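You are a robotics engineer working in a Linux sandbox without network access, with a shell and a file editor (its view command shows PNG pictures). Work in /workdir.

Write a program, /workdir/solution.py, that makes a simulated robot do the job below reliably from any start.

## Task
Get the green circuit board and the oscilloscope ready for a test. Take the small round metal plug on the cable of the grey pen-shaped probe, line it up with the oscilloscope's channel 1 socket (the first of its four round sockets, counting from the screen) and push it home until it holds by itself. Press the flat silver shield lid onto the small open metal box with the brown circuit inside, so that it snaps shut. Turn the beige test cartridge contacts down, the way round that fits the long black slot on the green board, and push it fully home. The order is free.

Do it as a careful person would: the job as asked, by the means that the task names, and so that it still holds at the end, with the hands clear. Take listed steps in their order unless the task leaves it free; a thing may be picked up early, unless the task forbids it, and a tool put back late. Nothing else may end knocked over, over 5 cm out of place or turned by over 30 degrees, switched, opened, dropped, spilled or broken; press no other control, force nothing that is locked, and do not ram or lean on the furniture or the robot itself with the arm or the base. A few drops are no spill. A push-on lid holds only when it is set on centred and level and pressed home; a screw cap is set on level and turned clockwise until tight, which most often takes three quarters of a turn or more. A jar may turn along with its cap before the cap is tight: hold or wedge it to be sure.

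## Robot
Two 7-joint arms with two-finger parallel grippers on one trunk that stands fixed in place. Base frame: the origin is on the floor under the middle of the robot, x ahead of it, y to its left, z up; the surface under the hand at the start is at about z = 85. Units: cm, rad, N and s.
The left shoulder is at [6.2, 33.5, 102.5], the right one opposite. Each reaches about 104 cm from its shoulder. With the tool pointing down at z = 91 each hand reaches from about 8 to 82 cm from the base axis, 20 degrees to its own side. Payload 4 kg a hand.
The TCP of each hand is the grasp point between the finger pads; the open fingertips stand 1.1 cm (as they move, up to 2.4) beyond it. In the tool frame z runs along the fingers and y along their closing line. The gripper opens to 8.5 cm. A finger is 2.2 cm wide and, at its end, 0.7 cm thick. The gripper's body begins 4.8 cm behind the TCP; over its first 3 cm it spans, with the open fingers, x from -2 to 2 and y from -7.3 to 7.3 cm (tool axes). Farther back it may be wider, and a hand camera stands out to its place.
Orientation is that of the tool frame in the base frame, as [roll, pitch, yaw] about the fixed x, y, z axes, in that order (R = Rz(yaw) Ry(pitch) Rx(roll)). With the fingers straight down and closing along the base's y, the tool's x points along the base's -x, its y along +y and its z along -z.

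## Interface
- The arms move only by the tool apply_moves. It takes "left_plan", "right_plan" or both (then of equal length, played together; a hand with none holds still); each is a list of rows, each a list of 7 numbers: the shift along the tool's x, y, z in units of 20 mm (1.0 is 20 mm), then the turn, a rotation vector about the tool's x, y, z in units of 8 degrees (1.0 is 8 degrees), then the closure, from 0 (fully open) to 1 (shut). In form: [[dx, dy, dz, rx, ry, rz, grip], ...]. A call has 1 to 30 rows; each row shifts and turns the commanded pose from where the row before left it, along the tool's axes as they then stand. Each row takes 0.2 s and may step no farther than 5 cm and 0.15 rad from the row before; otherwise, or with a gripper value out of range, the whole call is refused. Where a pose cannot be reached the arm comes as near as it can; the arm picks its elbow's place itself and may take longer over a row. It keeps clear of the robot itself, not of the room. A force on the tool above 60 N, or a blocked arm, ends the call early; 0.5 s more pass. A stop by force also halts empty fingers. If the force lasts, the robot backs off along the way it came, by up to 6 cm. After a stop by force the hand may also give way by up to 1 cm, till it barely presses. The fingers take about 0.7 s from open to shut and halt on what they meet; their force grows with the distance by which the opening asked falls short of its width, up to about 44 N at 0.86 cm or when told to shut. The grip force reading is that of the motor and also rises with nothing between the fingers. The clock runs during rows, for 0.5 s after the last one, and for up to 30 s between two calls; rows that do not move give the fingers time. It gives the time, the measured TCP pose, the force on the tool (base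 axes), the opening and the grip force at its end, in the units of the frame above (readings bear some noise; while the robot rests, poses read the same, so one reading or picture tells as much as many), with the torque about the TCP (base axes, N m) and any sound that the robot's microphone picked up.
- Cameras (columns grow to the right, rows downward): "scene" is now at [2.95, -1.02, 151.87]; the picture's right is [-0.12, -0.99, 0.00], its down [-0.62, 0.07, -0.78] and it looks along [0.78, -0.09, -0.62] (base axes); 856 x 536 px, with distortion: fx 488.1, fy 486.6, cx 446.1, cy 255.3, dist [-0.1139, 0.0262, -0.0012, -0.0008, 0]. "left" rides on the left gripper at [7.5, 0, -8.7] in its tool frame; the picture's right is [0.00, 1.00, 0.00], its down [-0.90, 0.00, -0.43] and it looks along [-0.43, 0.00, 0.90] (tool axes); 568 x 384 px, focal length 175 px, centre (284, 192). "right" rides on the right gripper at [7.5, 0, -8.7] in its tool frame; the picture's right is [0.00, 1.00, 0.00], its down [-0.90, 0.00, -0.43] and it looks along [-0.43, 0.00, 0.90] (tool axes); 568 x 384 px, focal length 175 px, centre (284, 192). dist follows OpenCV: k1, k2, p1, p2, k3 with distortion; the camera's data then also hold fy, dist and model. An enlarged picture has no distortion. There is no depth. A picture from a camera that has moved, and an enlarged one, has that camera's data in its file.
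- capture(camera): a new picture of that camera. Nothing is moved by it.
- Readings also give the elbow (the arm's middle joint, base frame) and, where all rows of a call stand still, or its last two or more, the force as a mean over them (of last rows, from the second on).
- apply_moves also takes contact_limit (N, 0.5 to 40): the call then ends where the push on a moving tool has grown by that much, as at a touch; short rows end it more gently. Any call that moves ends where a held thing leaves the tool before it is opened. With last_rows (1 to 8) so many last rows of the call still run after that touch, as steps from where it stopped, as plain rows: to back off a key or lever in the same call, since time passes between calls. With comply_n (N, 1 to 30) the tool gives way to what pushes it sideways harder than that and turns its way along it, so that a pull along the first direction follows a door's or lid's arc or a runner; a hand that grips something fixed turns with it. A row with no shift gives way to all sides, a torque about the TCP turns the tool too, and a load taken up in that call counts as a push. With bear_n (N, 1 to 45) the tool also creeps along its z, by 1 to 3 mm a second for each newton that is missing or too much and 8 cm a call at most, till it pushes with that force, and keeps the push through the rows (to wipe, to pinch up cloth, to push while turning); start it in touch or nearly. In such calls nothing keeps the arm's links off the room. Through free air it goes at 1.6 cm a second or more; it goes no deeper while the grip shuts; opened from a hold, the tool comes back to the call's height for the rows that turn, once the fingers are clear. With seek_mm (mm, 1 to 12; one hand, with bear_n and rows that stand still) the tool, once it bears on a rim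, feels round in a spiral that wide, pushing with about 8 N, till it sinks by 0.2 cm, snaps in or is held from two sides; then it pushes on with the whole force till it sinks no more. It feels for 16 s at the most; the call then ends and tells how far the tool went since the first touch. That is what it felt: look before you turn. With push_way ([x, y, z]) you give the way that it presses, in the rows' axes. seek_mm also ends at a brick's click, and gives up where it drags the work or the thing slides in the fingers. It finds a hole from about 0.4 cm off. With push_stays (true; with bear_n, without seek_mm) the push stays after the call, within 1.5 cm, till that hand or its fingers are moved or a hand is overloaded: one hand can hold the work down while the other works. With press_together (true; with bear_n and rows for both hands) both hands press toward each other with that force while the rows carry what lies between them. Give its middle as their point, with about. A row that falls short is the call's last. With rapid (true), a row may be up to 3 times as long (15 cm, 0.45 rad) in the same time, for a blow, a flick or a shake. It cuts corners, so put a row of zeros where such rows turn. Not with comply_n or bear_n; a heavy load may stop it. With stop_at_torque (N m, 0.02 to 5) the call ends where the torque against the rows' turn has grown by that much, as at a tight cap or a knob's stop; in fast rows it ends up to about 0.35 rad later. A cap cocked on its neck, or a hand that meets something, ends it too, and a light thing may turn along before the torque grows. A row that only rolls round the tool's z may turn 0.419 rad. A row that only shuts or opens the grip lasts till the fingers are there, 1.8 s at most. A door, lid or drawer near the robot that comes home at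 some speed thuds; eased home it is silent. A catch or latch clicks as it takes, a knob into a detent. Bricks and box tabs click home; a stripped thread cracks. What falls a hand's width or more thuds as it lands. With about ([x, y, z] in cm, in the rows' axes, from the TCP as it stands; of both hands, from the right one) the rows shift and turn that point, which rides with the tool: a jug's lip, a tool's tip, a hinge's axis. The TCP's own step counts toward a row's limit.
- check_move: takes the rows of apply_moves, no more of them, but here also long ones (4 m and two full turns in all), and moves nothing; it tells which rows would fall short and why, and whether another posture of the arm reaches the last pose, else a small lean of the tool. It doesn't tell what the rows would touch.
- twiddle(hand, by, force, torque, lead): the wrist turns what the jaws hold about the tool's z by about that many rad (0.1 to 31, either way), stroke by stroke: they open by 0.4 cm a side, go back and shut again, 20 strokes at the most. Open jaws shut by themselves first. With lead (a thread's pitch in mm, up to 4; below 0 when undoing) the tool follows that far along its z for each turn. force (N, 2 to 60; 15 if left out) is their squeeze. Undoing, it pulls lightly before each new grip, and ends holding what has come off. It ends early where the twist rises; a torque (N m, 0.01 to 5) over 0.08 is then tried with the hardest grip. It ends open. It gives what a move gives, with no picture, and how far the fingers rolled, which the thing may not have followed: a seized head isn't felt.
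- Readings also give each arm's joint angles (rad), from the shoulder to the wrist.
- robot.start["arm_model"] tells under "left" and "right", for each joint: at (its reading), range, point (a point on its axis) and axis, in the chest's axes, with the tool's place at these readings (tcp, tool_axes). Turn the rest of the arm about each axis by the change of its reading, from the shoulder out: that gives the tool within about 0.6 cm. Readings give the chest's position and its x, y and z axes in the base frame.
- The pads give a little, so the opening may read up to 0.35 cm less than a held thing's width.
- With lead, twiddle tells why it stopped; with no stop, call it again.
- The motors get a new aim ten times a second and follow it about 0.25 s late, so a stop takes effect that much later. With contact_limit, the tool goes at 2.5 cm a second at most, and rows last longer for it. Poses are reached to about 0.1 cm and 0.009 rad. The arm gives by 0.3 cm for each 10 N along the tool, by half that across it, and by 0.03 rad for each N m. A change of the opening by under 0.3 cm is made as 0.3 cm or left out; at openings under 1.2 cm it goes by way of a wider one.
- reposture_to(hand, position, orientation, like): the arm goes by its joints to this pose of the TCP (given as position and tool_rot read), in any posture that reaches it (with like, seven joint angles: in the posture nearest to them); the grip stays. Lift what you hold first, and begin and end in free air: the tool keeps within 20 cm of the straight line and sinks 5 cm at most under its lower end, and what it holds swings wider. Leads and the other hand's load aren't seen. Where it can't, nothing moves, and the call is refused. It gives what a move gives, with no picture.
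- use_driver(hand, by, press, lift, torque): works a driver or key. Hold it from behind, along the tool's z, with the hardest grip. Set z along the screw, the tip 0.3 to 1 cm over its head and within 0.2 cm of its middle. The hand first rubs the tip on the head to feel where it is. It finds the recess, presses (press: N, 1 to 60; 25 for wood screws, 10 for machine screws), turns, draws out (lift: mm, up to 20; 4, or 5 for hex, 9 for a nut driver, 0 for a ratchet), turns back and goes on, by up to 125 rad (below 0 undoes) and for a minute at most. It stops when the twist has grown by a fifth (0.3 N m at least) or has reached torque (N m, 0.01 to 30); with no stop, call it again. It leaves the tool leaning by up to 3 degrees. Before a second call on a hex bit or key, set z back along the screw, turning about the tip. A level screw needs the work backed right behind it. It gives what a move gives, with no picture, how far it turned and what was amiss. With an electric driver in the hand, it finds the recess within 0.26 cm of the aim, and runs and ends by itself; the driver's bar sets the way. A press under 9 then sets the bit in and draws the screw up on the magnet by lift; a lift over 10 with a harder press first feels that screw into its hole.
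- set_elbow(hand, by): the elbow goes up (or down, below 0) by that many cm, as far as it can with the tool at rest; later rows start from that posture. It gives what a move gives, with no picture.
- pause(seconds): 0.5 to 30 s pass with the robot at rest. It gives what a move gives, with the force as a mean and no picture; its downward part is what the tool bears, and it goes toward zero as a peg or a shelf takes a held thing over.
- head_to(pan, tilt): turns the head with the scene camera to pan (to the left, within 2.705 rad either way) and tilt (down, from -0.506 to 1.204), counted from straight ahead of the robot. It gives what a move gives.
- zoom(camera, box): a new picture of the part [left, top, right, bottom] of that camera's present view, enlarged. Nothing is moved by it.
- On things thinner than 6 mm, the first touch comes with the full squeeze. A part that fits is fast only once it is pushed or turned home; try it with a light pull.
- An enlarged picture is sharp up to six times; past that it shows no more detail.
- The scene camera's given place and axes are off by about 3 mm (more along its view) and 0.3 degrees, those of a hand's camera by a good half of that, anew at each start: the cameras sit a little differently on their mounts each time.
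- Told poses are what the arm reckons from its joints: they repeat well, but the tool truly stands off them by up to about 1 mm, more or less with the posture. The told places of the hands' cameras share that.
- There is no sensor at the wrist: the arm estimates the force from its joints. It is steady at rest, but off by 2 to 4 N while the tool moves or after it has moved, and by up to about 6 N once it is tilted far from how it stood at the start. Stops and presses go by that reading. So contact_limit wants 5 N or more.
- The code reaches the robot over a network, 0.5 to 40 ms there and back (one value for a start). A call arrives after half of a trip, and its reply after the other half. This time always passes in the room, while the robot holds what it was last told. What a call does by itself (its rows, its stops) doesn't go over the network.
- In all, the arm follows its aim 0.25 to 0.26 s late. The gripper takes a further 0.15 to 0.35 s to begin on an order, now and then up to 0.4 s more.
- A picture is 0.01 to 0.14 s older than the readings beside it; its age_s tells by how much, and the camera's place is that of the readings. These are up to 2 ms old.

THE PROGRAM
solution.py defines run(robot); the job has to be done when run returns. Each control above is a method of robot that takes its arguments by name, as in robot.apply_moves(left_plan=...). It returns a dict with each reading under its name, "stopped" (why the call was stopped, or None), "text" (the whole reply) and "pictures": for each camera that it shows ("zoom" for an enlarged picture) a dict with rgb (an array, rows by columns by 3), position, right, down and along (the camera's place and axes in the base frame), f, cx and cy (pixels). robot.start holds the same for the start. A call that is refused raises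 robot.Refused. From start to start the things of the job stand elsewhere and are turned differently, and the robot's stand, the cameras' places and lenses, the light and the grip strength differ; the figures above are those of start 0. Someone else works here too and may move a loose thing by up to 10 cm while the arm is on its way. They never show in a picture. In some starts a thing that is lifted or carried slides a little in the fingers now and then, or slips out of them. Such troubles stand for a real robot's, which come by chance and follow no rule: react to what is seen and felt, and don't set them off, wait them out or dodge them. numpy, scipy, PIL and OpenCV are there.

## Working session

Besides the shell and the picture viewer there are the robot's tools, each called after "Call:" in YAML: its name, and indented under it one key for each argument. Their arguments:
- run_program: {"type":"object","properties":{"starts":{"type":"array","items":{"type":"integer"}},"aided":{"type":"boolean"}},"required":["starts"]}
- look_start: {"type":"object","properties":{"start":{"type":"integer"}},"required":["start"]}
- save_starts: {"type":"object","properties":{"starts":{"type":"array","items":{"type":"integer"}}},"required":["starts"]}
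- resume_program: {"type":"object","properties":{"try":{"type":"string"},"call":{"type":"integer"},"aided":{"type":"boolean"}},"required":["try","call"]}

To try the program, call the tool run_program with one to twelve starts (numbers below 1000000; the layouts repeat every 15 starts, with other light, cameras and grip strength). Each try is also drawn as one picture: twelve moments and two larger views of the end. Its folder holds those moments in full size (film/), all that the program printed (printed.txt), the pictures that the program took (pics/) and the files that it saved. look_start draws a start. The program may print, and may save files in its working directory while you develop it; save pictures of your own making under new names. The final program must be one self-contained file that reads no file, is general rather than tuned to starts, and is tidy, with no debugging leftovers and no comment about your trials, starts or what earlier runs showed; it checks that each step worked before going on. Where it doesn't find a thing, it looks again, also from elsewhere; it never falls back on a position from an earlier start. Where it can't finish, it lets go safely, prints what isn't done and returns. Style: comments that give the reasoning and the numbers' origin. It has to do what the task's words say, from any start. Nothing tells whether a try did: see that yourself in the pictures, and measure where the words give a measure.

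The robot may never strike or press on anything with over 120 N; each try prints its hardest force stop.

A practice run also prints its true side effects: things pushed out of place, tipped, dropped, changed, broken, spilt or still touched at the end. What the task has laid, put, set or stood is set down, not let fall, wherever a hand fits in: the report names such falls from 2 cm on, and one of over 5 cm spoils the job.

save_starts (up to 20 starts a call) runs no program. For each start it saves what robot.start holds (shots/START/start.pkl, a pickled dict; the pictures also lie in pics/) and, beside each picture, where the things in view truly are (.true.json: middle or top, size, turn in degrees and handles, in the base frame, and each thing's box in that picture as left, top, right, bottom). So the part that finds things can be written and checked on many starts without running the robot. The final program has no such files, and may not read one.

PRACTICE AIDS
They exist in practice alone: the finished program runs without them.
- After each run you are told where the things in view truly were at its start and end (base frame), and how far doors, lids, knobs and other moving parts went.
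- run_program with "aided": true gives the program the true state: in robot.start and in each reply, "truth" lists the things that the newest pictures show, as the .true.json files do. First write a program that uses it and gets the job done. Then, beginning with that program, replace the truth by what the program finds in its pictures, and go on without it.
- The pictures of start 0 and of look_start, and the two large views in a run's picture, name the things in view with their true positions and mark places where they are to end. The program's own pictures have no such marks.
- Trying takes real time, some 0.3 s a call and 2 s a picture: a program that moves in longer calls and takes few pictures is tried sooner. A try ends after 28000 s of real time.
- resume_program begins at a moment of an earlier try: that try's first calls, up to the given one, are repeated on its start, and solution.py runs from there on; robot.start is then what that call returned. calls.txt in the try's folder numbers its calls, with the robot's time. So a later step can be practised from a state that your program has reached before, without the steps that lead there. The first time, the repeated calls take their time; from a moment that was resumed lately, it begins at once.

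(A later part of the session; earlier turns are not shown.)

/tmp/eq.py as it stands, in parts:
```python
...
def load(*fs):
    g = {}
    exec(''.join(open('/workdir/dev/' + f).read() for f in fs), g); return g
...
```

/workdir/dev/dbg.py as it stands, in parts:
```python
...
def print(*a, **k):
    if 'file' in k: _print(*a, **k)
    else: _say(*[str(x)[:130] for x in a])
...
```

```bash
cd /workdir && sed -n 900,1420p solution.py
```

```text
        for x, y in ((38, 35), (34, 25), (36, 45)):   # over the bare front of the bench, till the fit is good
            if best < 0.85:
                hand.move(shift(x, y * hand.side, 112) @ tool(0, 35))
                view = hand.look_at(finger_edges, hand.pose, 1.2)
                fingers, _ = fit(view, finger_edges, hand.pose, slack, 0.6)
                fingers, match = fit(view, finger_edges, fingers, slack, 0.3)
                if match > best:
                    best, hand.camera = match, inv(fingers) @ view.pose

    def survey(self):
        """Picture the whole bench with the head, in six overlapping tiles of 40 by 26 degrees."""
        for hand in self.hands:
            self.park(hand)
        self.tiles = [self.rig.look(pan * sweep, dip, 26) for dip, sweep in ((38, 1), (54, -1)) for pan in (-34, 0, 34)]
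        return self.tiles

    def fly_over(self):
        """Picture the bench from above, each empty hand its own half, in three rows from front to back."""
        views = []
        for hand in self.hands:
            if hand.load is None:
                for y, (x, lean) in itertools.product((12, 46), ((53, -10), (58, 20), (63, 45))):
                    self.travel(hand, shift(x, y * hand.side, 112) @ tool(0, lean))
                    views.append(hand.look([carried(hand.pose, (3, 0, 26))], 14))   # just past the fingertips
                self.park(hand)
        return views

    def whereabouts(self, part, passed=()):
        """Where a part was last seen, or else where pictures of the bench show it, to about 1 cm.

        The head's latest pictures come first, round the place of a fall if there was
        one. Then the head looks again, and then the hands do, from above.
        """
        if part in self.places:
            return self.places[part]
        fallen = part in self.fallen
        likely = (self.fallen[part], (18, 18)) if fallen else BENCH
        for views, region in ((lambda: self.tiles or self.survey(), likely), (self.survey, BENCH),
                              (self.fly_over, BENCH)):
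            pose = locate(views(), part, *region, fallen, passed)
            if pose is not None:
                self.places[part] = pose
                return pose
        raise Trouble(f"the {part.name} is nowhere to be seen")

    def measure(self, hand, part, *guesses):
        """A resting part's exact pose from a close picture, or None if it is not there."""
        view = hand.look_at(part.edges, guesses[0], 1.0)
        if part in self.fallen:
            leans = [0 * X] + [angle * axis for angle in (-40, -20, 20, 40) for axis in (X, Y)]
            guesses = [*guesses, *(fit(view, part.edges, guess @ turn(lean), FALLEN, 0.7)[0]
                                   for guess in guesses for lean in leans)]
        fits = [fit(view, part.edges, guess, RESTING) for guess in guesses]
        # Of two fits that match alike, the more level one is likelier.
        pose, match = max(fits, key=lambda one: one[1] - 0.002 * tilt(one[0]))
        if match < MATCH or not -0.6 < pose[2, 3] - part.height < (4 if part in self.fallen else 0.6):
            return None
        self.places[part] = levelled(pose) if tilt(pose) < 3 else pose
        return self.places[part]

    def inspect(self, hand, part, vantage):
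        """Bring a hand to `vantage(pose)` over a part and measure the part from there.

        The part may have been moved by up to 10 cm meanwhile, so the hand first searches
        that far round the place and follows it. Each new attempt looks from a little
        elsewhere; where the hand finds nothing, the whole bench is searched anew.
        """
        passed = []
        for attempt in range(6):
            guess = self.whereabouts(part, passed)
            self.travel(hand, vantage(guess) @ shift(0, 0.7 * (attempt % 3), -0.7 * (attempt % 3)))
            seen = locate([hand.look_round(place(guess), 13)], part, place(guess), (11, 11), part in self.fallen)
            if seen is not None and norm((place(seen) - place(guess))[:2]) > 1.8:
                self.places[part] = seen
                continue
            near = guess if seen is None else seen     # where its colours do not show, its edges still may
            ends = (0, 180) if part is LID else (0,)   # its patches look alike both ways round
            pose = self.measure(hand, part, *[near @ turn(end * Z) for end in ends])
            if pose is not None:
                return pose
            if seen is None or attempt % 2:
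                # After two failures the place may be that of a thing that only looks alike.
                passed = [place(guess)] if attempt % 2 and not passed else []
                del self.places[part]
                self.tiles = []
        raise Trouble(f"the {part.name} cannot be made out")

    def lose(self, part, pose):
        """A part has got loose at `pose`: the search for it begins under that place."""
        self.fallen[part] = place(pose)
        self.places[part] = shift(place(pose)[:2], part.height) @ turn(heading(pose[:, 0]) * Z)

    @staticmethod
    def check_grip(hand):
        """Measure how the held part lies in the fingers.

        Its weight may have drawn it down. If no such slide fits well, a push or the cable
        may have shoved or turned it. The guesses lie as far apart as a fit reaches.
        """
        part, grip = hand.load, squared(hand.grip)
        known = hand.pose @ grip
        view = hand.look_at(part.edges, known, 1.3)
        down = hand.pose[2, :3] * (-1, 0, -1)
        down /= max(norm(down), 0.1)

        def best(changes):
            # Of two fits that match alike, the one nearer to the known grip is likelier.
            fits = [fit(view, part.edges, hand.pose @ change @ grip, HELD, frame=hand.pose) for change in changes]
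            return max(fits, key=lambda one: one[1] - 0.1 * norm(place(inv(known) @ one[0]))
                       - 0.002 * norm(turn_between(known, one[0])))

        slides = [shift(slide * down) for slide in (0, 0.35, 0.7, 1.05)]
        pose, match = best(slides)
        if match < (MATCH if part is LID else 0.78):   # the thin lid has no room to turn in the fingers
            pose, match = best(slides + [shift(x, 0, z) @ turn(angle * Y) for x in (-0.6, 0, 0.6)
                                         for z in (-0.6, 0, 0.6) for angle in range(-24, 25, 8)])
        if match < MATCH - 0.1:   # the fingers hide some of its edges
            raise Trouble(f"the {part.name} does not show in the {hand.name} hand")
        hand.grip = inv(hand.pose) @ pose

    # -- taking and letting go ---------------------------------------------

    def seize(self, hand, part, pose):
        """Shut the fingers on a part; they must stop at its width."""
        hand.load, hand.grip, hand.slipped = part, squared(inv(hand.pose) @ pose), False
        # 0.75 cm under the lid's width gives nearly the full force, and spares the box if the lid slips.
        hand.open_to(hand.width - 0.75 if part is LID else 0)
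        if not hand.holds:
            hand.load = None
            self.misses += 1
            raise Trouble(f"the {hand.name} hand missed the {part.name}")

    def take(self, hand, part, pose, grasp, gap):
        """Take a part that lies at `pose`, with the tool at `grasp` and the jaws `gap` cm wider than it.

        The part is measured once more from close by. It is low, so the open fingers feel
        for the bench and then rise by 1 mm more than their tips will swing down in shutting.
        """
        hold = inv(pose) @ grasp
        width = part.size[abs(hold[:3, 1]).argmax()]
        hand.open_to(width + gap)
        self.go(hand, grasp @ shift(0, 0, -3.5), 2.0)
        pose = self.measure(hand, part, pose)
        if pose is None:
            raise Trouble(f"the {part.name} is no longer under the hand")
        grasp = pose @ hold
        up = Z - grasp[2, 1] * grasp[:3, 1]   # in the pads' plane
        self.go(hand, shift(1.6 * up) @ grasp, 1.0)
        swing = (fingertips(width) - fingertips(width + gap)) * -grasp[2, 2]
        if (hand.move(shift(0.2 * up) @ grasp, 0.4, contact_limit=TOUCH + 3)
                or hand.move(shift(-(swing + 0.8) * up) @ grasp, 0.12, contact_limit=TOUCH)):
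            grasp = shift((swing + 0.1) * up) @ hand.aim
        hand.move(grasp, 0.2)
        self.seize(hand, part, pose)

    @staticmethod
    def rescue_grasp(hand, part, pose):
        """For a fallen part: as steeply as the arm reaches, and with the camera never low.

        The fingers go 3 mm deep to its sides, or to the lid's ends where those lie more level.
        """
        ends = part is LID and abs(pose[2, 0]) < abs(pose[2, 1]) + 0.1
        tips = shift(0, 0, -fingertips(part.size[0 if ends else 1]))
        grasps = [face_up(pose) @ shift(0, 0, -0.3) @ tool(yaw + 90 * ends, lean) @ tips
                  for lean in range(0, 61, 5) for yaw in (0, 180)]
        return hand.first_in_reach(sorted((grasp for grasp in grasps if grasp[2, 0] > -0.15),
                                          key=lambda grasp: (round(tilt(grasp)), hand.strain(grasp))))

    def pick(self, hand, part, grasp, gap):
        """Find a part and take it; `grasp(pose)` gives the tool's pose for it.

        One that has fallen so that it leans, or that this grasp is out of reach,
        is first taken from above and laid straight.
        """
        self.park(self.right if hand is self.left else self.left)
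        back = shift(-2, 0, -8)   # from there the camera sees the whole part, between the fingers
        hand.open_to(max(part.size[:2]) + gap)
        if part in self.fallen:
            pose = self.inspect(hand, part, lambda pose: self.rescue_grasp(hand, part, pose) @ back)
            # Fingers that point back toward the shoulder by 20 degrees may bend the wrist to its end.
            inward = (hand.shoulder - place(pose))[:2]
            backward = grasp(pose)[:2, 2] @ inward / norm(inward) > np.sin(np.radians(20))
            if tilt(pose) > 8 or backward or hand.strain(grasp(pose)) > 0.95:
                self.take(hand, part, pose, self.rescue_grasp(hand, part, pose), max(gap, 1.1))
                self.lay_down(hand)
        pose = self.inspect(hand, part, lambda pose: grasp(pose) @ back)
        self.take(hand, part, pose, grasp(pose), gap)

    @staticmethod
    def release(hand, back=5):
        """Open a little wider than the part and draw back along the fingers."""
        hand.open_to(hand.width + (0.6 if hand.width > 5 else 1.6))
        hand.load, hand.aim = None, hand.pose
        hand.move(hand.aim @ shift(0, 0, -back), 1.0)

    def lay_down(self, hand):
        """Set the load down on the bare front of the bench, pointing to the middle.

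        If it cannot be taken there, it is lowered where it is, till it touches.
        """
        part = hand.load
        slope = 30 if abs(hand.grip[1, 2]) > 0.5 else 0   # a finger under it needs room
        lying = turn(-slope * Y) @ turn(180 * (hand.grip[2, 2] > 0.3) * X) @ inv(hand.grip)
        rise = 3.5 if part is LID else 5   # enough to clear the box, or the board
        spot = shift(37, 32 if hand is self.left else -5, part.height + rise)
        try:
            self.go(hand, self.raised(hand, hand.aim, hand.aim[2, 3] + rise), 2.0)
            self.travel(hand, hand.first_in_reach([spot @ turn(yaw * hand.side * Z) @ lying for yaw in (-90, 90)]))
        except Trouble:
            if hand.slipped:
                raise
        hand.move(shift(0, 0, TABLE - hand.aim[2, 3]) @ hand.aim, 0.4, contact_limit=TOUCH)
        self.lose(part, hand.pose @ hand.grip)
        self.release(hand)

    # -- pushing home ------------------------------------------------------

    def line_up(self, hand, target, way):
        """Bring the held part to 0.3 cm short of `target`, after a last look at how it lies in the fingers.

        Several short moves one way let the aim make up for the joints' friction.
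        """
        self.go(hand, shift(-1.8 * way) @ target @ inv(hand.grip), 1.5)
        self.check_grip(hand)
        for gap in (1.1, 0.6, 0.3):
            self.go(hand, shift(-gap * way) @ target @ inv(hand.grip), 0.3)

    def insert(self, hand, mouth, way, tip, home, first_push):
        """Push the held part's `tip` into a mouth till it snaps, `home` cm in.

        A push of `first_push` N takes it over 3 mm in, unless it sits on the rim. Then the
        hand feels for the mouth, if that is within the 3 mm that it feels round.
        """
        self.line_up(hand, mouth @ inv(tip), way)
        push = Push(hand, mouth @ inv(tip), way, home)
        push.press(first_push)
        if not self.rig.snapped:
            self.check_grip(hand)
            astray = norm(np.cross(carried(hand.pose @ hand.grip, place(tip)) - place(mouth), way))
            if push.depth < 0.3 and astray < 0.3:
                push.seek()
        # The catch only takes a part that stands straight, so it is rocked to 2.5 and 5 degrees either way.
        for angle in (0, 2.5, -5, 7.5, -10):
            if not self.rig.snapped and push.depth > 0.3:
                push.rock(tip, angle)
                push.press(FIRM)
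        push.finish()

    def let_go(self, hand):
        """Let go of a part that has snapped home, and see that it stays."""
        part, pose = hand.load, hand.pose @ hand.grip
        self.release(hand, 3)
        _, match = fit(hand.look_at(part.edges, pose, 1.3), part.edges, pose, (0.3, 0.3, 0.3, 1, 1, 1), 0.5)
        if not self.rig.snapped or match < MATCH - 0.2:   # what it sits in hides some of its edges
            self.lose(part, pose)
            raise Trouble(f"the {part.name} does not stay")

    # -- the lid -----------------------------------------------------------

    def lid_grasp(self, lid):
        """Square over its ends, the fingertips 1 mm above its rim.

        After a miss the sides serve by turns, for something may lie in a finger's way.
        """
        across = self.misses % 2
        above = lid @ shift(0, 0, fingertips(LID.size[across]) - 0.3)
        return min((above @ tool(yaw + 90 * across) for yaw in (90, -90)), key=self.left.strain)

    def carry_lid(self, goal):
        """Lift the lid gently, turn it there and take it across, low over the bench.

        A long way leads along the bare front of the bench, where a fall would hit nothing.
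        """
        hand = self.left
        turned = over(goal, *place(hand.aim)[:2])
        lifted = turned @ turn(heading((inv(turned) @ hand.aim)[:, 0]) * Z)
        rising = [shift(share * (place(lifted) - place(hand.aim))) @ hand.aim for share in (0.2, 0.6)]
        far = turned[1, 3] - goal[1, 3] > 18
        detour = [over(goal, 42, y) for y in (turned[1, 3], goal[1, 3] + 8)] if far else []
        self.go(hand, goal, via=[*rising, lifted, turned, *detour])

    def box_under_lid(self, box):
        """The box's pose by what shows of its rim past the held lid; None if it has gone from there.

        The near side alone makes up 0.63 of the edges, so a match of 0.8 needs the corners too.
        """
        view = self.left.look_at(rim_edges, box, 1.0)
        for off in (0, -0.25, 0.25):   # a fall of the lid may have nudged it
            pose, match = fit(view, rim_edges, box @ shift(off, off, 0), RESTING)
            if match > 0.8 and (abs(place(pose) - place(box)) < (0.5, 0.5, 0.2)).all():
                self.places[BOX] = levelled(pose)
                return self.places[BOX]
        return None

    def shut_lid(self):
        """The held lid hides most of the box, so the empty hand measures the box first."""
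        hand = self.left
        fresh = hand.load is None
        if fresh:
            if LID not in self.fallen:   # a fallen lid may lie on the box
                self.inspect(hand, BOX, lambda box: shift(place(box) + (-7, 0, 7)) @ tool())
            self.pick(hand, LID, self.lid_grasp, 1.1)
        box = self.whereabouts(BOX)
        # It fits both ways round; the first brings its holes nearest to the trimmers.
        seat = hand.first_in_reach([LID_SEAT, LID_SEAT @ turn(180 * Z)], lambda seat: box @ seat @ inv(hand.grip))

        def above(box, height):
            return shift(0, 0, height) @ box @ seat @ inv(hand.grip)

        if fresh:
            self.carry_lid(above(box, 1.8))
            box = self.box_under_lid(box)
        if not fresh or box is None:
            # Drawn back 7 cm, the lid leaves the camera a free view straight down into the box.
            box = self.inspect(hand, BOX, lambda box: above(box, 1.8) @ shift(-7, 0, 0))
            self.go(hand, above(box, 1.8), 2.0)
        self.check_grip(hand)
        self.go(hand, above(box, 0.35), 0.35)
        push = Push(hand, box @ seat, -Z, home=0.3)
        hand.push_to(above(box, -0.1))
        push.press(FIRM)
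        push.finish()
        self.let_go(hand)

    # -- the cartridge -----------------------------------------------------

    @staticmethod
    def cartridge_grasp(cartridge):
        """By its two narrow sides, leaning back 33 degrees: for reach, and to leave its top end free."""
        return face_up(cartridge) @ shift(-0.4, 0, 1.37) @ tool(0, 33)

    def hand_over(self, slot):
        """Pass the cartridge to the right hand, low over the bare front of the bench.

        That hand takes it by its faces, from the top end, and leans along the slot no
        more than it has to for reach. The cartridge slopes so that both hands clear the bench.
        """
        left, right = self.hands
        seated = slot @ UPRIGHT @ inv(CARD_TIP)
        grasps = [shift(1.6, 0, 0) @ axes(Y, -X) @ turn(lean * Y) for lean in sorted(range(-36, 16, 2), key=abs)]
        grasp = right.first_in_reach(grasps, lambda grasp: seated @ grasp)
        meeting = shift(40, 4, 93) @ turn(-90 * Z) @ turn(-30 * Y) @ turn(-10 * X)
        if left.grip[2, 2] > 0:   # it was lying on its face
            meeting = meeting @ turn(180 * X)
        # The hands close in by turns, so that neither sweeps through the other's place.
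        self.go(left, shift(0, 8, 0) @ meeting @ inv(left.grip), 3.0)
        right.open_to(3.5)
        self.travel(right, meeting @ shift(9, 0, 0) @ grasp)
        self.check_grip(left)
        self.go(left, meeting @ inv(left.grip), 2.0)
        self.go(right, meeting @ shift(5, 0, 0) @ grasp, 1.5)
        self.check_grip(left)
        cartridge = left.pose @ left.grip
        self.go(right, cartridge @ shift(4.5, 0, 0) @ grasp, 1.5)
        self.go(right, cartridge @ grasp, 0.5, contact_limit=TOUCH + 3)
        self.seize(right, CARTRIDGE, cartridge)
        self.release(left)
        self.park(left)

    def slot_vantage(self, slot):
        """Drawn back along the slot till the camera sees all of it past the cartridge's corner."""
        hand = self.right
        above = shift(0, 0, 2.5) @ slot @ UPRIGHT @ inv(CARD_TIP)
        vantages = []
        for lean in range(0, -31, -3):
            swung = above @ inv(hand.grip) @ turn(lean * Y)
            eye = carried(inv(slot) @ swung, place(hand.camera))
            corner = carried(inv(slot) @ swung @ hand.grip, np.array(CARTRIDGE.size) * (-0.5, 0.5, 0))
            hidden = corner[1] - (eye[1] - corner[1]) * corner[2] / (eye[2] - corner[2])
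            vantages.append(shift(-(hidden + 3.5) * slot[:3, 1]) @ swung)   # the slot's ears end 3 cm out
        return hand.first_in_reach(vantages)

    def clear_socket(self, socket):
        """If the seated cartridge bars the way to the socket, slide the board aside by it.

        The hand with the plug is 13 cm wide, and lower than the cartridge's top
        within 12 cm of the socket. The board goes well under the 5 cm that it may.
        """
        hand = self.right
        corners = carried(inv(socket) @ hand.pose @ hand.grip, [(0, y, z) for y in (-3.6, 3.6) for z in (-0.7, 0.7)])
        side = np.sign(corners[:, 1].mean())
        overlap = (7 - side * corners[corners[:, 0] > -12, 1]).max(initial=0)
        if overlap > 0:
            hand.move(shift(side * min(overlap, 3.2) * socket[:3, 1]) @ hand.aim, 0.3, contact_limit=12)

    def seat_cartridge(self):
        left, right = self.hands
        socket, slot = self.whereabouts(SOCKET), self.whereabouts(SLOT)
        if right.load is None:
            if left.load is None:
                # Opened no wider than this, the fingers stay clear of the power supply beside it.
                self.pick(left, CARTRIDGE, self.cartridge_grasp, 0.65)
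                self.go(left, shift(0, 0, 1) @ left.aim, 0.8)
                self.go(left, shift(-4, -2, 3) @ left.aim, 2.0)
                self.check_grip(left)
            self.hand_over(slot)
        slot = self.inspect(right, SLOT, self.slot_vantage)
        # The bench backs the board, so the first push may be firm enough for the catch.
        self.insert(right, slot @ UPRIGHT, -Z, CARD_TIP, home=0.9, first_push=22)
        self.clear_socket(socket)
        self.let_go(right)

    # -- the plug ----------------------------------------------------------

    @staticmethod
    def plug_grasp(plug, lean):
        """By the dark body, from behind, the lower corners of the 2.2 cm wide fingers just off the bench."""
        tips = shift(0.8, 0, 1.1 * np.sin(np.radians(lean)) - 0.6)
        return plug @ tips @ tool(0, lean) @ shift(0, 0, -fingertips(PLUG.size[1]))

    def hold_scope(self, socket):
        """The oscilloscope is too light to take the plug's push, so the shut left hand presses it down.

        The fingertips go to its top, 14.4 cm above the sockets and clear of its buttons and its handle.
        """
        hand = self.left
        top = hand.first_in_reach([socket @ shift(4.3, 6, 14.4) @ tool(-35, lean) @ shift(0, 0, -fingertips(0))
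                                   for lean in range(40, 66, 2)])
        hand.open_to(0)
        self.travel(hand, shift(-8, 4, 6) @ top)
        self.go(hand, shift(0, 0, 2.5) @ top, 2.0)
        if not hand.move(shift(0, 0, -1.5) @ top, 0.4, contact_limit=TOUCH + 1):
            raise Trouble("the left hand did not meet the oscilloscope's top")
        way = hand.pose[:3, :3].T @ (-Z - 0.1 * socket[:3, 0])   # down, and a little against the plug
        hand.play(hand.rest(4), bear_n=FIRM, push_way=way.tolist(), push_stays=True)

    def connect_plug(self):
        hand = self.right
        socket = self.whereabouts(SOCKET)
        if hand.load is None:
            # The least lean that reaches the socket keeps the hand highest over the board.
            pushed = socket @ shift(2.5, 0, 0) @ inv(PLUG_TIP)
            lean = hand.first_in_reach(range(40, 66), lambda lean: self.plug_grasp(pushed, lean))
            self.pick(hand, PLUG, lambda pose: self.plug_grasp(pose, lean), 1.7)
            self.go(hand, shift(0, 0, 1) @ hand.aim, 0.8)
            self.check_grip(hand)
            # The cable has to pass in front of the soldering iron that stands between, and over the cartridge.
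            self.go(hand, shift(min(56 - hand.aim[0, 3], 0), 6, 97 - hand.aim[2, 3]) @ hand.aim)
            self.go(hand, shift(55, place(socket)[1] - 26, 97) @ tool(0, lean))
            self.go(hand, shift(66, place(socket)[1] - 2, 98) @ tool(0, lean))
        socket = self.inspect(hand, SOCKET, lambda socket: socket @ shift(-5, 0, 5) @ inv(hand.grip @ PLUG_TIP))
        try:
            self.hold_scope(socket)
            # The left hand may have shifted the oscilloscope a little.
            self.go(hand, socket @ shift(-3, 0, 2) @ inv(hand.grip @ PLUG_TIP), 1.5)
            socket = self.measure(hand, SOCKET, socket)
            if socket is None:
                raise Trouble("the socket is no longer in front of the plug")
            # A light first push, for on the socket's rim a hard one would turn the plug in the fingers.
            self.insert(hand, socket, socket[:3, 0], PLUG_TIP, home=1.25, first_push=11)
            self.let_go(hand)
        finally:
            self.lift_off(self.left)

    # -- the whole ---------------------------------------------------------

    def recover(self):
        """After trouble: see what the hands still hold, and get the empty ones clear."""
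        for hand in self.hands:
            hand.aim = hand.pose
            if hand.load:
                hand.play(hand.rest(3))   # empty jaws need a moment to run shut
                if not hand.holds:
                    self.lose(hand.load, hand.pose @ hand.grip)
                    hand.load = None
            if hand.load is None and hand.pose[2, 3] < CLEAR:
                hand.open_to(hand.reading("opening") + 1.0)
                hand.move(hand.aim @ shift(0, 0, -5), 1.5)

    def start_afresh(self):
        """Lay down what is held and forget where things are, lest a bad grip or a false find go on failing."""
        for hand in self.hands:
            if hand.load:
                self.lay_down(hand)
        self.places, self.tiles = {}, []

    def attempt(self, action):
        """Tell whether an action went through; if not, leave the hands ready for the next."""
        try:
            action()
        except Trouble as trouble:
            print(f"Trouble: {trouble}.")
            with contextlib.suppress(Trouble):
                self.recover()
            return False
        return True

    def complete(self, step):
        """Up to three rounds of four tries; the hands are empty after each."""
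        for _ in range(3):
            if any(self.attempt(step) for _ in range(4)):
                return True
            self.attempt(self.start_afresh)
        return False

    def get_ready(self):
        for hand in self.hands:
            self.calibrate(hand)
            self.park(hand)

    def get_clear(self):
        for hand in self.hands:
            hand.move(self.raised(hand, hand.aim), 2.0)
            hand.move(shift(-8, 0, 2) @ hand.aim)


def run(robot):
    job = Job(robot)
    job.attempt(job.get_ready)
    # The plug comes last, so that its cable never lies in the way.
    steps = {"shutting the lid": job.shut_lid,
             "seating the cartridge": job.seat_cartridge,
             "connecting the plug": job.connect_plug}
    undone = [name for name, step in steps.items() if not job.complete(step)]
    job.attempt(job.get_clear)
    print(f"Not done: {', '.join(undone)}." if undone else "All three steps are done.")
```

```bash
cd /workdir && sed -n '255,423p' runs/038_start131/calls.txt | awk '{printf "%s:%s:%s ", $1,$2,substr($4,1,5)} END{print ""}'; ls runs/038_start131/pics | grep png | tr '\n' ' '; echo; cat dev/lab.py; echo ----; cat dev/mont.py; echo ----; cat dev/dbg.py
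```

```text
255:342.0:zoom 256:343.5:apply 257:343.5:zoom 258:345.1:apply 259:345.1:zoom 260:348.2:apply 261:348.2:zoom 262:349.8:apply 263:349.8:zoom 264:351.3:apply 265:351.3:zoom 266:354.7:apply 267:356.8:repos 268:359.8:apply 269:359.8:zoom 270:361.4:apply 271:361.4:zoom 272:362.9:apply 273:362.9:zoom 274:366.2:apply 275:366.2:zoom 276:367.8:apply 277:367.8:zoom 278:369.3:apply 279:369.3:zoom 280:372.6:apply 281:376.0:repos 282:378.6:apply 283:380.2:apply 284:380.2:zoom 285:380.3:zoom 286:381.1:apply 287:382.4:apply 288:382.4:zoom 289:383.9:apply 290:385.4:apply 291:387.9:apply 292:389.1:apply 293:390.7:apply 294:391.8:apply 295:393.1:apply 296:393.1:zoom 297:398.1:apply 298:399.6:apply 299:401.8:repos 300:404.3:apply 301:405.6:apply 302:405.6:zoom 303:407.5:apply 304:408.8:apply 305:408.8:zoom 306:410.1:apply 307:412.8:apply 308:414.1:apply 309:415.2:apply 310:417.1:apply 311:418.4:apply 312:423.0:apply 313:423.9:apply 314:427.8:apply 315:427.8:zoom 316:428.0:zoom 317:429.9:apply 318:429.9:zoom 319:431.3:apply 320:432.4:apply 321:433.5:apply 322:435.0:apply 323:436.3:apply 324:437.6:apply 325:438.9:apply 326:440.2:apply 327:441.3:apply 328:442.2:apply 329:443.1:apply 330:444.2:apply 331:445.4:apply 332:446.9:apply 333:448.2:apply 334:448.2:zoom 335:449.4:apply 336:452.5:apply 337:457.6:apply 338:459.7:apply 339:459.7:zoom 340:459.9:zoom 341:460.9:apply 342:460.9:zoom 343:462.6:apply 344:466.8:apply 345:467.6:apply 346:468.3:apply 347:469.0:apply 348:469.7:apply 349:470.6:apply 350:471.3:apply 351:472.4:apply 352:473.1:apply 353:477.8:apply 354:479.0:head_ 355:479.0:zoom 356:480.5:head_ 357:480.5:zoom 358:482.0:head_ 359:482.0:zoom 360:483.2:head_ 361:483.3:zoom 362:484.7:head_ 363:484.7:zoom 364:486.2:head_ 365:486.2:zoom 366:488.5:apply 367:492.1:repos 368:495.1:apply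 369:496.9:apply 370:497.0:zoom 371:500.7:apply 372:501.6:apply 373:502.8:apply 374:503.9:apply 375:504.8:apply 376:505.9:apply 377:507.0:apply 378:508.1:apply 379:508.9:apply 380:510.0:apply 381:511.3:apply 382:512.2:apply 383:513.0:apply 384:514.0:apply 385:515.0:apply 386:516.9:apply 387:520.2:apply 388:521.4:head_ 389:521.4:zoom 390:522.9:head_ 391:522.9:zoom 392:524.4:head_ 393:524.4:zoom 394:525.6:head_ 395:525.7:zoom 396:527.1:head_ 397:527.1:zoom 398:528.6:head_ 399:528.6:zoom 400:531.2:apply 401:534.9:repos 402:537.9:apply 403:539.9:apply 404:539.9:zoom 405:543.6:apply 406:544.7:apply 407:545.9:apply 408:547.0:apply 409:547.9:apply 410:549.0:apply 411:550.0:apply 412:551.1:apply 413:552.0:apply 414:552.9:apply 415:554.1:apply 416:555.2:apply 417:556.0:apply 418:557.1:apply 419:558.4:apply 420:559.3:apply 421:560.6:apply 422:562.7:apply 423:564.0:apply 
000_left.png 000_right.png 000_scene.png 003_zoom.png 007_zoom.png 009_zoom.png 013_zoom.png 015_zoom.png 017_zoom.png 019_zoom.png 022_zoom.png 024_zoom.png 026_zoom.png 029_zoom.png 031_zoom.png 033_zoom.png 035_zoom.png 038_zoom.png 042_zoom.png 044_zoom.png 046_zoom.png 049_zoom.png 051_zoom.png 053_zoom.png 058_zoom.png 061_zoom.png 063_zoom.png 065_zoom.png 068_zoom.png 070_zoom.png 075_zoom.png 076_zoom.png 082_zoom.png 083_zoom.png 087_zoom.png 102_zoom.png 104_zoom.png 105_zoom.png 109_zoom.png 110_zoom.png 113_zoom.png 127_zoom.png 128_zoom.png 131_zoom.png 132_zoom.png 135_zoom.png 143_zoom.png 144_zoom.png 152_zoom.png 153_zoom.png 156_zoom.png 157_zoom.png 160_zoom.png 174_zoom.png 176_zoom.png 178_zoom.png 180_zoom.png 182_zoom.png 184_zoom.png 188_zoom.png 189_zoom.png 191_zoom.png 192_zoom.png 195_zoom.png 204_zoom.png 207_zoom.png 209_zoom.png 211_zoom.png 213_zoom.png 215_zoom.png 217_zoom.png 218_zoom.png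 228_zoom.png 233_zoom.png 235_zoom.png 237_zoom.png 239_zoom.png 241_zoom.png 243_zoom.png 246_zoom.png 249_zoom.png 251_zoom.png 253_zoom.png 255_zoom.png 257_zoom.png 262_zoom.png 264_zoom.png 266_zoom.png 268_zoom.png 270_zoom.png 272_zoom.png 277_zoom.png 279_zoom.png 281_zoom.png 283_zoom.png 285_zoom.png 287_zoom.png 290_zoom.png 292_zoom.png 295_zoom.png 297_zoom.png 299_zoom.png 301_zoom.png 305_zoom.png 307_zoom.png 309_zoom.png 312_zoom.png 314_zoom.png 316_zoom.png 321_zoom.png 322_zoom.png 325_zoom.png 334_zoom.png 340_zoom.png 344_zoom.png 354_zoom.png 355_zoom.png 357_zoom.png 374_zoom.png 380_zoom.png 381_zoom.png 383_zoom.png 396_zoom.png 398_zoom.png 401_zoom.png 403_zoom.png 405_zoom.png 407_zoom.png 412_zoom.png 432_zoom.png 434_zoom.png 436_zoom.png 438_zoom.png 440_zoom.png 442_zoom.png 448_zoom.png 
import sys,pickle,glob,time
sys.path.insert(0,'/workdir/dev')
exec(open('/workdir/dev/p1_core.py').read())
import os
if os.path.exists('/workdir/dev/p2_vision.py'): exec(open('/workdir/dev/p2_vision.py').read())
from vm import mont
np.set_printoptions(precision=3,suppress=True,linewidth=170)
RUNS=sorted(glob.glob('/workdir/runs/01[78]_start*'),key=lambda r:int(r.split('start')[1])%15)
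def load(run,name):
    d=pickle.load(open(f'{run}/v_{name}.pkl','rb')); v=View(d,d['pose']); v.state=d['state']; return v
def tcp(v,h):
    p=shift(v.state[h+'_position']); p[:3,:3]=Rotation.from_euler('xyz',v.state[h+'_tool_rot']).as_matrix(); return p
def truth(run): return pickle.load(open(f'{run}/v_truth.pkl','rb'))
def back(v,pix,point,normal):
    d=v.pose[:3,:3]@np.r_[(np.asarray(pix)+.5-v.centre)/v.f,1]; o=place(v.pose)
    return o+d*((np.asarray(point)-o)@normal)/(d@normal)
def draw(view,outline,pose,k=1,reach=.04):
    P=np.array(outline(carried(inv(pose),place(view.pose))),float); n,q,ok=trace(view,pose,P,reach)
    im=cv2.resize(view.rgb.astype(np.uint8),None,fx=k,fy=k,interpolation=cv2.INTER_CUBIC)
    for a,b,o in zip(view.pixels(carried(pose,P[:,:3]-.6*P[:,3:6])),view.pixels(carried(pose,P[:,:3]+.6*P[:,3:6])),ok):
        cv2.line(im,tuple((((a+.5)*k-.5)*16).astype(int).tolist()),tuple((((b+.5)*k-.5)*16).astype(int).tolist()),(0,255,0) if o else (255,0,0),1,cv2.LINE_AA,4)
    return im
def six(p): return np.r_[place(p),turn_between(np.eye(4),p)]
def refine(items,model,dims,free,rounds=3,reach=.12):
    """items: list of [views,guess,slack]; joint fit of the poses and of the model's dims"""
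    dims=dict(dims); ch=np.zeros((len(items),6)); mv=lambda i,c: items[i][1]@shift(c[:3])@turn(c[3:])
    for r in np.geomspace(reach,.04,rounds):
        for it in range(3):
            A=np.eye(len(free))*1e-2; B=np.zeros(len(free)); keep=[]; allr=[]
            for i,(views,g,sl) in enumerate(items):
                M=[]
                for v in views:
                    eye=carried(inv(mv(i,ch[i])),place(v.pose)); P=np.array(model(eye,**dims),float); M.append((v,eye,len(P))+trace(v,mv(i,ch[i]),P,r))
                def res(c,d,cache={}):
                    out=[]
                    for v,eye,n,nr,q,ok in M:
                        P=np.array(model(eye,**d),float)
                        if len(P)!=n: return None
                        pts=carried(mv(i,c),P[ok,:3]); out.append(((v.pixels(pts)-q)*nr).sum(1)*v.depth(pts)/v.f)
                    return np.concatenate(out)
                r0=res(ch[i],dims); s=max(r/4,.012); w=1/(1+(r0/s)**2)**2/s**2; allr.append(r0)
                Jp=np.array([(res(ch[i]+e*1e-4,dims)-r0)/1e-4 for e in np.eye(6)]).T
                Jd=np.array([(res(ch[i],{**dims,k:dims[k]+1e-5})-r0)/1e-5 for k in free]).T.reshape(len(r0),len(free))
                pr=(.3/np.array(sl,float))**2; H=Jp.T@(Jp*w[:,None])+np.diag(pr); b=Jp.T@(w*r0)+pr*ch[i]; C=Jp.T@(Jd*w[:,None])
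                A+=Jd.T@(Jd*w[:,None])-C.T@np.linalg.solve(H,C); B+=Jd.T@(w*r0)-C.T@np.linalg.solve(H,b); keep.append((H,b,C))
            dd=-np.linalg.solve(A,B) if free else np.zeros(0)
            for k,x in zip(free,dd): dims[k]+=x
            for i,(H,b,C) in enumerate(keep): ch[i]-=np.linalg.solve(H,b+C@dd)
    allr=np.concatenate(allr); print({k:round(float(x),3) for k,x in dims.items()},'med',np.median(abs(allr)).round(4),'n',len(allr))
    return dims,[mv(i,c) for i,c in enumerate(ch)]
_C={}
def cal(run,h):
    if (run,h) not in _C:
        v=load(run,'fingers_'+h); v.pose=HAND_CAMERA; p,q=fit(v,finger_edges,np.eye(4),[.3,.3,.3,.01,.01,.01],.6); p,q=fit(v,finger_edges,p,[.3,.3,.3,.01,.01,.01],.3); _C[run,h]=inv(p)@HAND_CAMERA
    return _C[run,h]
def cview(run,name):
    h='left' if name[:3] in('lid','box','car') else 'right'; v=load(run,name); v.pose=tcp(v,h)@cal(run,h); v.tcp=tcp(v,h); return v
FLAT=[1,1,.3,.2,.2,10]
import json
def pics(r):
    out=[]
    for f in sorted(glob.glob(f'{r}/pics/*_zoom.json')):
        d=json.load(open(f)); d['rgb']=cv2.imread(f[:-4]+'png')[...,::-1]; v=View(d); v.name=os.path.basename(f)[:3]; out.append(v)
    return out
----
import sys, cv2, numpy as np
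out=sys.argv[1]; cols=int(sys.argv[2]); w=int(sys.argv[3]); fs=sys.argv[4:]
ims=[]
for f in fs:
    im=cv2.imread(f)
    im=cv2.resize(im,(w,int(round(im.shape[0]*w/im.shape[1]))),interpolation=cv2.INTER_AREA if w<im.shape[1] else cv2.INTER_CUBIC)
    t='/'.join(f.split('/')[-2:])[-40:]
    cv2.putText(im,t,(4,14),0,0.45,(0,0,0),3); cv2.putText(im,t,(4,14),0,0.45,(0,255,255),1)
    ims.append(im)
h=max(i.shape[0] for i in ims)
ims=[np.pad(i,((0,h-i.shape[0]),(0,0),(0,0))) for i in ims]
while len(ims)%cols: ims.append(np.zeros_like(ims[0]))
cv2.imwrite(out,np.vstack([np.hstack(ims[i:i+cols]) for i in range(0,len(ims),cols)]))
----

# ------------------------------------------------------------ development only
import pickle as _pk, traceback as _tb
np.set_printoptions(precision=2, suppress=True, linewidth=200)
_S = dict(n=0, rig=None, calls=0, fits=[], log=open('log.txt', 'w'))
def _six(p): return np.r_[place(p), turn_between(np.eye(4), p)]
def _p(*a, loud=False):
    t = '%5.1f' % (_S['rig'].readings['time'] if _S['rig'] else 0)
    print(t, *a, file=_S['log'], flush=True)
    if loud: _print(t, *a)
_print = print
def _say(*a): _p('#%d' % _S['calls'], *a, loud=True)
_call = Rig.call
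def call(self, control, **a):
    _S['rig'] = self; _S['calls'] += 1
    r = _call(self, control, **a)
    for h in ('left', 'right'):
        q = np.degrees(r[h + '_joint angles'])
        if abs(q[2]) > abs(_S.setdefault(h, (0, np.zeros(7)))[1][2]): _S[h] = (_S['calls'], q)
    extra = [l[:150] for l in r['text'].split('\n') if any(k in l for k in ('heard', 'reach', 'short', 'seek', 'sank', 'felt', 'slid')) and not l.startswith('stopped')]
    if r['stopped'] or extra: _p('  call', _S['calls'], 'STOP' if r['stopped'] else '', (r['stopped'] or '')[:90], extra)
    return r
Rig.call = call
_zoom = Rig.zoom
def zoom(self, *a):
    _S['calls'] += 1
    return _zoom(self, *a)
Rig.zoom = zoom
_look = Hand.look
def look(self, points, margin):
    v = _look(self, points, margin); _S['n'] += 1; v.n = _S['n']; v.tcp = self.pose; v.hand = self.name; _S['fits'] = []; _S['view'] = v
    return v
Hand.look = look
def _keep(tag, **more):
    v = _S['view']
    _pk.dump(dict(rgb=v.rgb.astype(np.uint8), f=v.f, cx=v.centre[0], cy=v.centre[1], pose=v.pose, tcp=v.tcp, hand=v.hand, fits=_S['fits'], **more), open(f'v_{v.n:02d}_{tag}.pkl', 'wb'))
_fit = fit
def fit(view, outline, guess, slack, reach=0.3, frame=None):
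    p, q = _fit(view, outline, guess, slack, reach, frame); _S['fits'].append((guess, p, q)); return p, q
_search = search
def search(*a):
    r = _search(*a); _S['scores'].append(r[1]); return r
_locate = locate
def locate(views, part, centre, reach, fallen, passed=()):
    _S['scores'] = []
    p = _locate(views, part, centre, reach, fallen, passed)
    _p('locate', part.name, 'head' if len(views) != 1 else f'v{views[0].n}', None if p is None else np.r_[place(p), heading(p[:, 0]), p[2, 2]], np.array(_S['scores'][1::2]))
    if len(views) == 1: _keep('wide_' + part.name, centre=centre)
    return p
def _wrap(cls, name):
    old = getattr(cls, name)
    if isinstance(cls.__dict__[name], staticmethod): old = (lambda g: lambda self, *a, **k: g(*a, **k))(old)
    def deco(f):
        setattr(cls, name, lambda self, *a, **k: f(old, self, *a, **k))
    return deco
@_wrap(Job, 'measure')
def _(old, self, hand, part, guess, *a):
    p = old(self, hand, part, guess, *a); _keep('at_' + part.name, result=p)
    _p('measure', part.name, f"v{_S['n']}", None if p is None else np.r_[place(p), heading(p[:, 0]), tilt(p)], 'match', np.array(sorted(f[2] for f in _S['fits'])[::-1])[:4])
    return p
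@_wrap(Job, 'check_grip')
def _(old, self, hand):
    was = hand.grip
    try: old(self, hand)
    finally:
        _keep('held_' + hand.load.name + '_' + hand.name, old=was, grip=hand.grip)
        d = hand.grip @ inv(was); m = place(hand.grip) - place(was)
        _p('SLID' if norm(m) > .22 else 'grip', hand.name, hand.load.name, f"v{_S['n']}", m, turn_between(np.eye(4), d), 'match %.2f' % max(f[2] for f in _S['fits']), len(_S['fits']), 'open', hand.reading('opening'))
def _off(push):
    hand = push.hand; tip = {CARTRIDGE: CARD_TIP, PLUG: PLUG_TIP}.get(hand.load, np.eye(4))
    return _six(inv(push.target @ tip) @ hand.pose @ hand.grip @ tip)
@_wrap(Push, '__init__')
def _(old, self, hand, *a, **k):
    old(self, hand, *a, **k); _S["push"] = self
    _p('lined up', hand.load.name, 'call', _S['calls'], _off(self), 'twist %.0f strain %.2f lean %.0f q7 %.0f' % (hand.swing_and_yaw(hand.pose)[2], hand.strain(hand.pose), norm(hand.swing_and_yaw(hand.pose)[0]), np.degrees(hand.reading('joint angles')[6])))
@_wrap(Hand, 'push_to')
def _(old, self, goal, step=.2, **o):
    r = old(self, goal, step, **o); push = _S.get('push')
    if push and push.hand is self and self.load: _p('   push d %.2f' % push.depth, _off(push), 'F', self.force - push.unloaded, 'left F', self.rig.left.force if self.load is PLUG else '')
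    return r
@_wrap(Push, 'seek')
def _(old, self):
    _p('SEEK', self.hand.load.name); old(self); _p('   sought d %.2f' % self.depth, _off(self))
@_wrap(Push, 'finish')
def _(old, self):
    try: old(self)
    finally: _S['push'] = None
@_wrap(Job, 'clear_socket')
def _(old, self, socket):
    a = self.right.pose; f = self.right.force; old(self, socket); _p('board slid', place(self.right.pose) - place(a), self.right.force - f)
@_wrap(Job, 'unfold')
def _(old, self, hand):
    q = np.degrees(hand.reading('joint angles')).round(); t = self.rig.readings['time']; old(self, hand)
    _p('unfold', hand.name, q, np.degrees(hand.reading('joint angles')).round(), '%.1f s' % (self.rig.readings['time'] - t))
@_wrap(Job, 'lay_down')
def _(old, self, hand):
    _p('LAY DOWN', hand.load.name); old(self, hand)
@_wrap(Job, 'let_go')
def _(old, self, hand):
    name = hand.load.name; n = _S['n']
    try: old(self, hand)
    finally:
        if _S['n'] > n and _S['fits']:
            _keep('done_' + name); g, p, q = max(_S['fits'], key=lambda f: f[2])
            _p('DONE', name, 'call', _S['calls'], 'by sight moved', _six(inv(g) @ p), 'match %.2f' % q, 'at', place(p))
@_wrap(Job, 'box_under_lid')
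def _(old, self, box):
    p = old(self, box); _keep('rim_box', result=p); g, b, q = _S['fits'][-1]
    _p('rim', f"v{_S['n']}", 'OK' if p is not None else 'GONE', _six(inv(box) @ b), np.array([f[2] for f in _S['fits']]))
    return p
@_wrap(Job, 'calibrate')
def _(old, self, hand):
    old(self, hand); _keep('fingers_' + hand.name); _p('camera', hand.name, place(hand.camera) - place(HAND_CAMERA), 'match %.2f' % _S['fits'][-1][2])
@_wrap(Job, 'seize')
def _(old, self, hand, part, pose, *a):
    try: old(self, hand, part, pose, *a)
    finally: _p('seize', part.name, 'call', _S['calls'], 'opening', hand.reading('opening'), 'grip', hand.reading('grip_force'), 'F', hand.force, 'tcp z %.2f' % hand.pose[2, 3], 'in tool', place(inv(hand.pose) @ pose))
def print(*a, **k):
    if 'file' in k: _print(*a, **k)
    else: _say(*[str(x)[:130] for x in a])
_run = run
def run(robot):
    try: _run(robot)
    except Exception: _print(_tb.format_exc()); _p(_tb.format_exc())
    for h in ('left', 'right'): _p('most turned shoulder', h, _S[h][0], _S[h][1].round())
```

```bash
cd /workdir && P=runs/038_start131/pics; python3 dev/mont.py view/m.png 3 540 $P/017_zoom.png $P/019_zoom.png $P/380_zoom.png $P/381_zoom.png $P/383_zoom.png $P/401_zoom.png $P/412_zoom.png $P/436_zoom.png $P/448_zoom.png; python3 - <<'E'
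import json
for n in '013 015 017 019 022 024 380 381 383 396 398 401 403 412 448'.split():
    d=json.load(open(f'/workdir/runs/038_start131/pics/{n}_zoom.json')); print(n,[round(x,1) for x in d['position']],[round(x,2) for x in d['along']],round(d['f']))
E
```

```text
013 [1.6, -4.8, 151.9] [0.65, -0.44, -0.62] 1134
015 [3.0, 0.0, 151.9] [0.79, 0.0, -0.62] 1134
017 [1.6, 4.8, 151.9] [0.65, 0.44, -0.62] 1134
019 [0.5, 4.1, 149.7] [0.49, 0.33, -0.81] 1134
022 [1.7, -0.0, 149.7] [0.59, -0.0, -0.81] 1134
024 [0.5, -4.1, 149.7] [0.49, -0.33, -0.81] 1134
380 [67.7, -45.8, 100.7] [0.28, -0.48, -0.83] 285
381 [67.7, -45.8, 100.7] [0.28, -0.48, -0.83] 1046
383 [66.8, -45.6, 101.0] [0.28, -0.48, -0.83] 293
396 [1.6, -4.8, 151.9] [0.65, -0.44, -0.62] 1134
398 [3.0, 0.0, 151.9] [0.79, 0.0, -0.62] 1134
401 [1.5, 4.8, 151.9] [0.65, 0.44, -0.62] 1134
403 [0.5, 4.1, 149.7] [0.49, 0.33, -0.81] 1134
412 [66.0, -47.5, 100.6] [0.35, -0.42, -0.83] 282
448 [65.7, -47.9, 100.6] [0.37, -0.41, -0.83] 284
```

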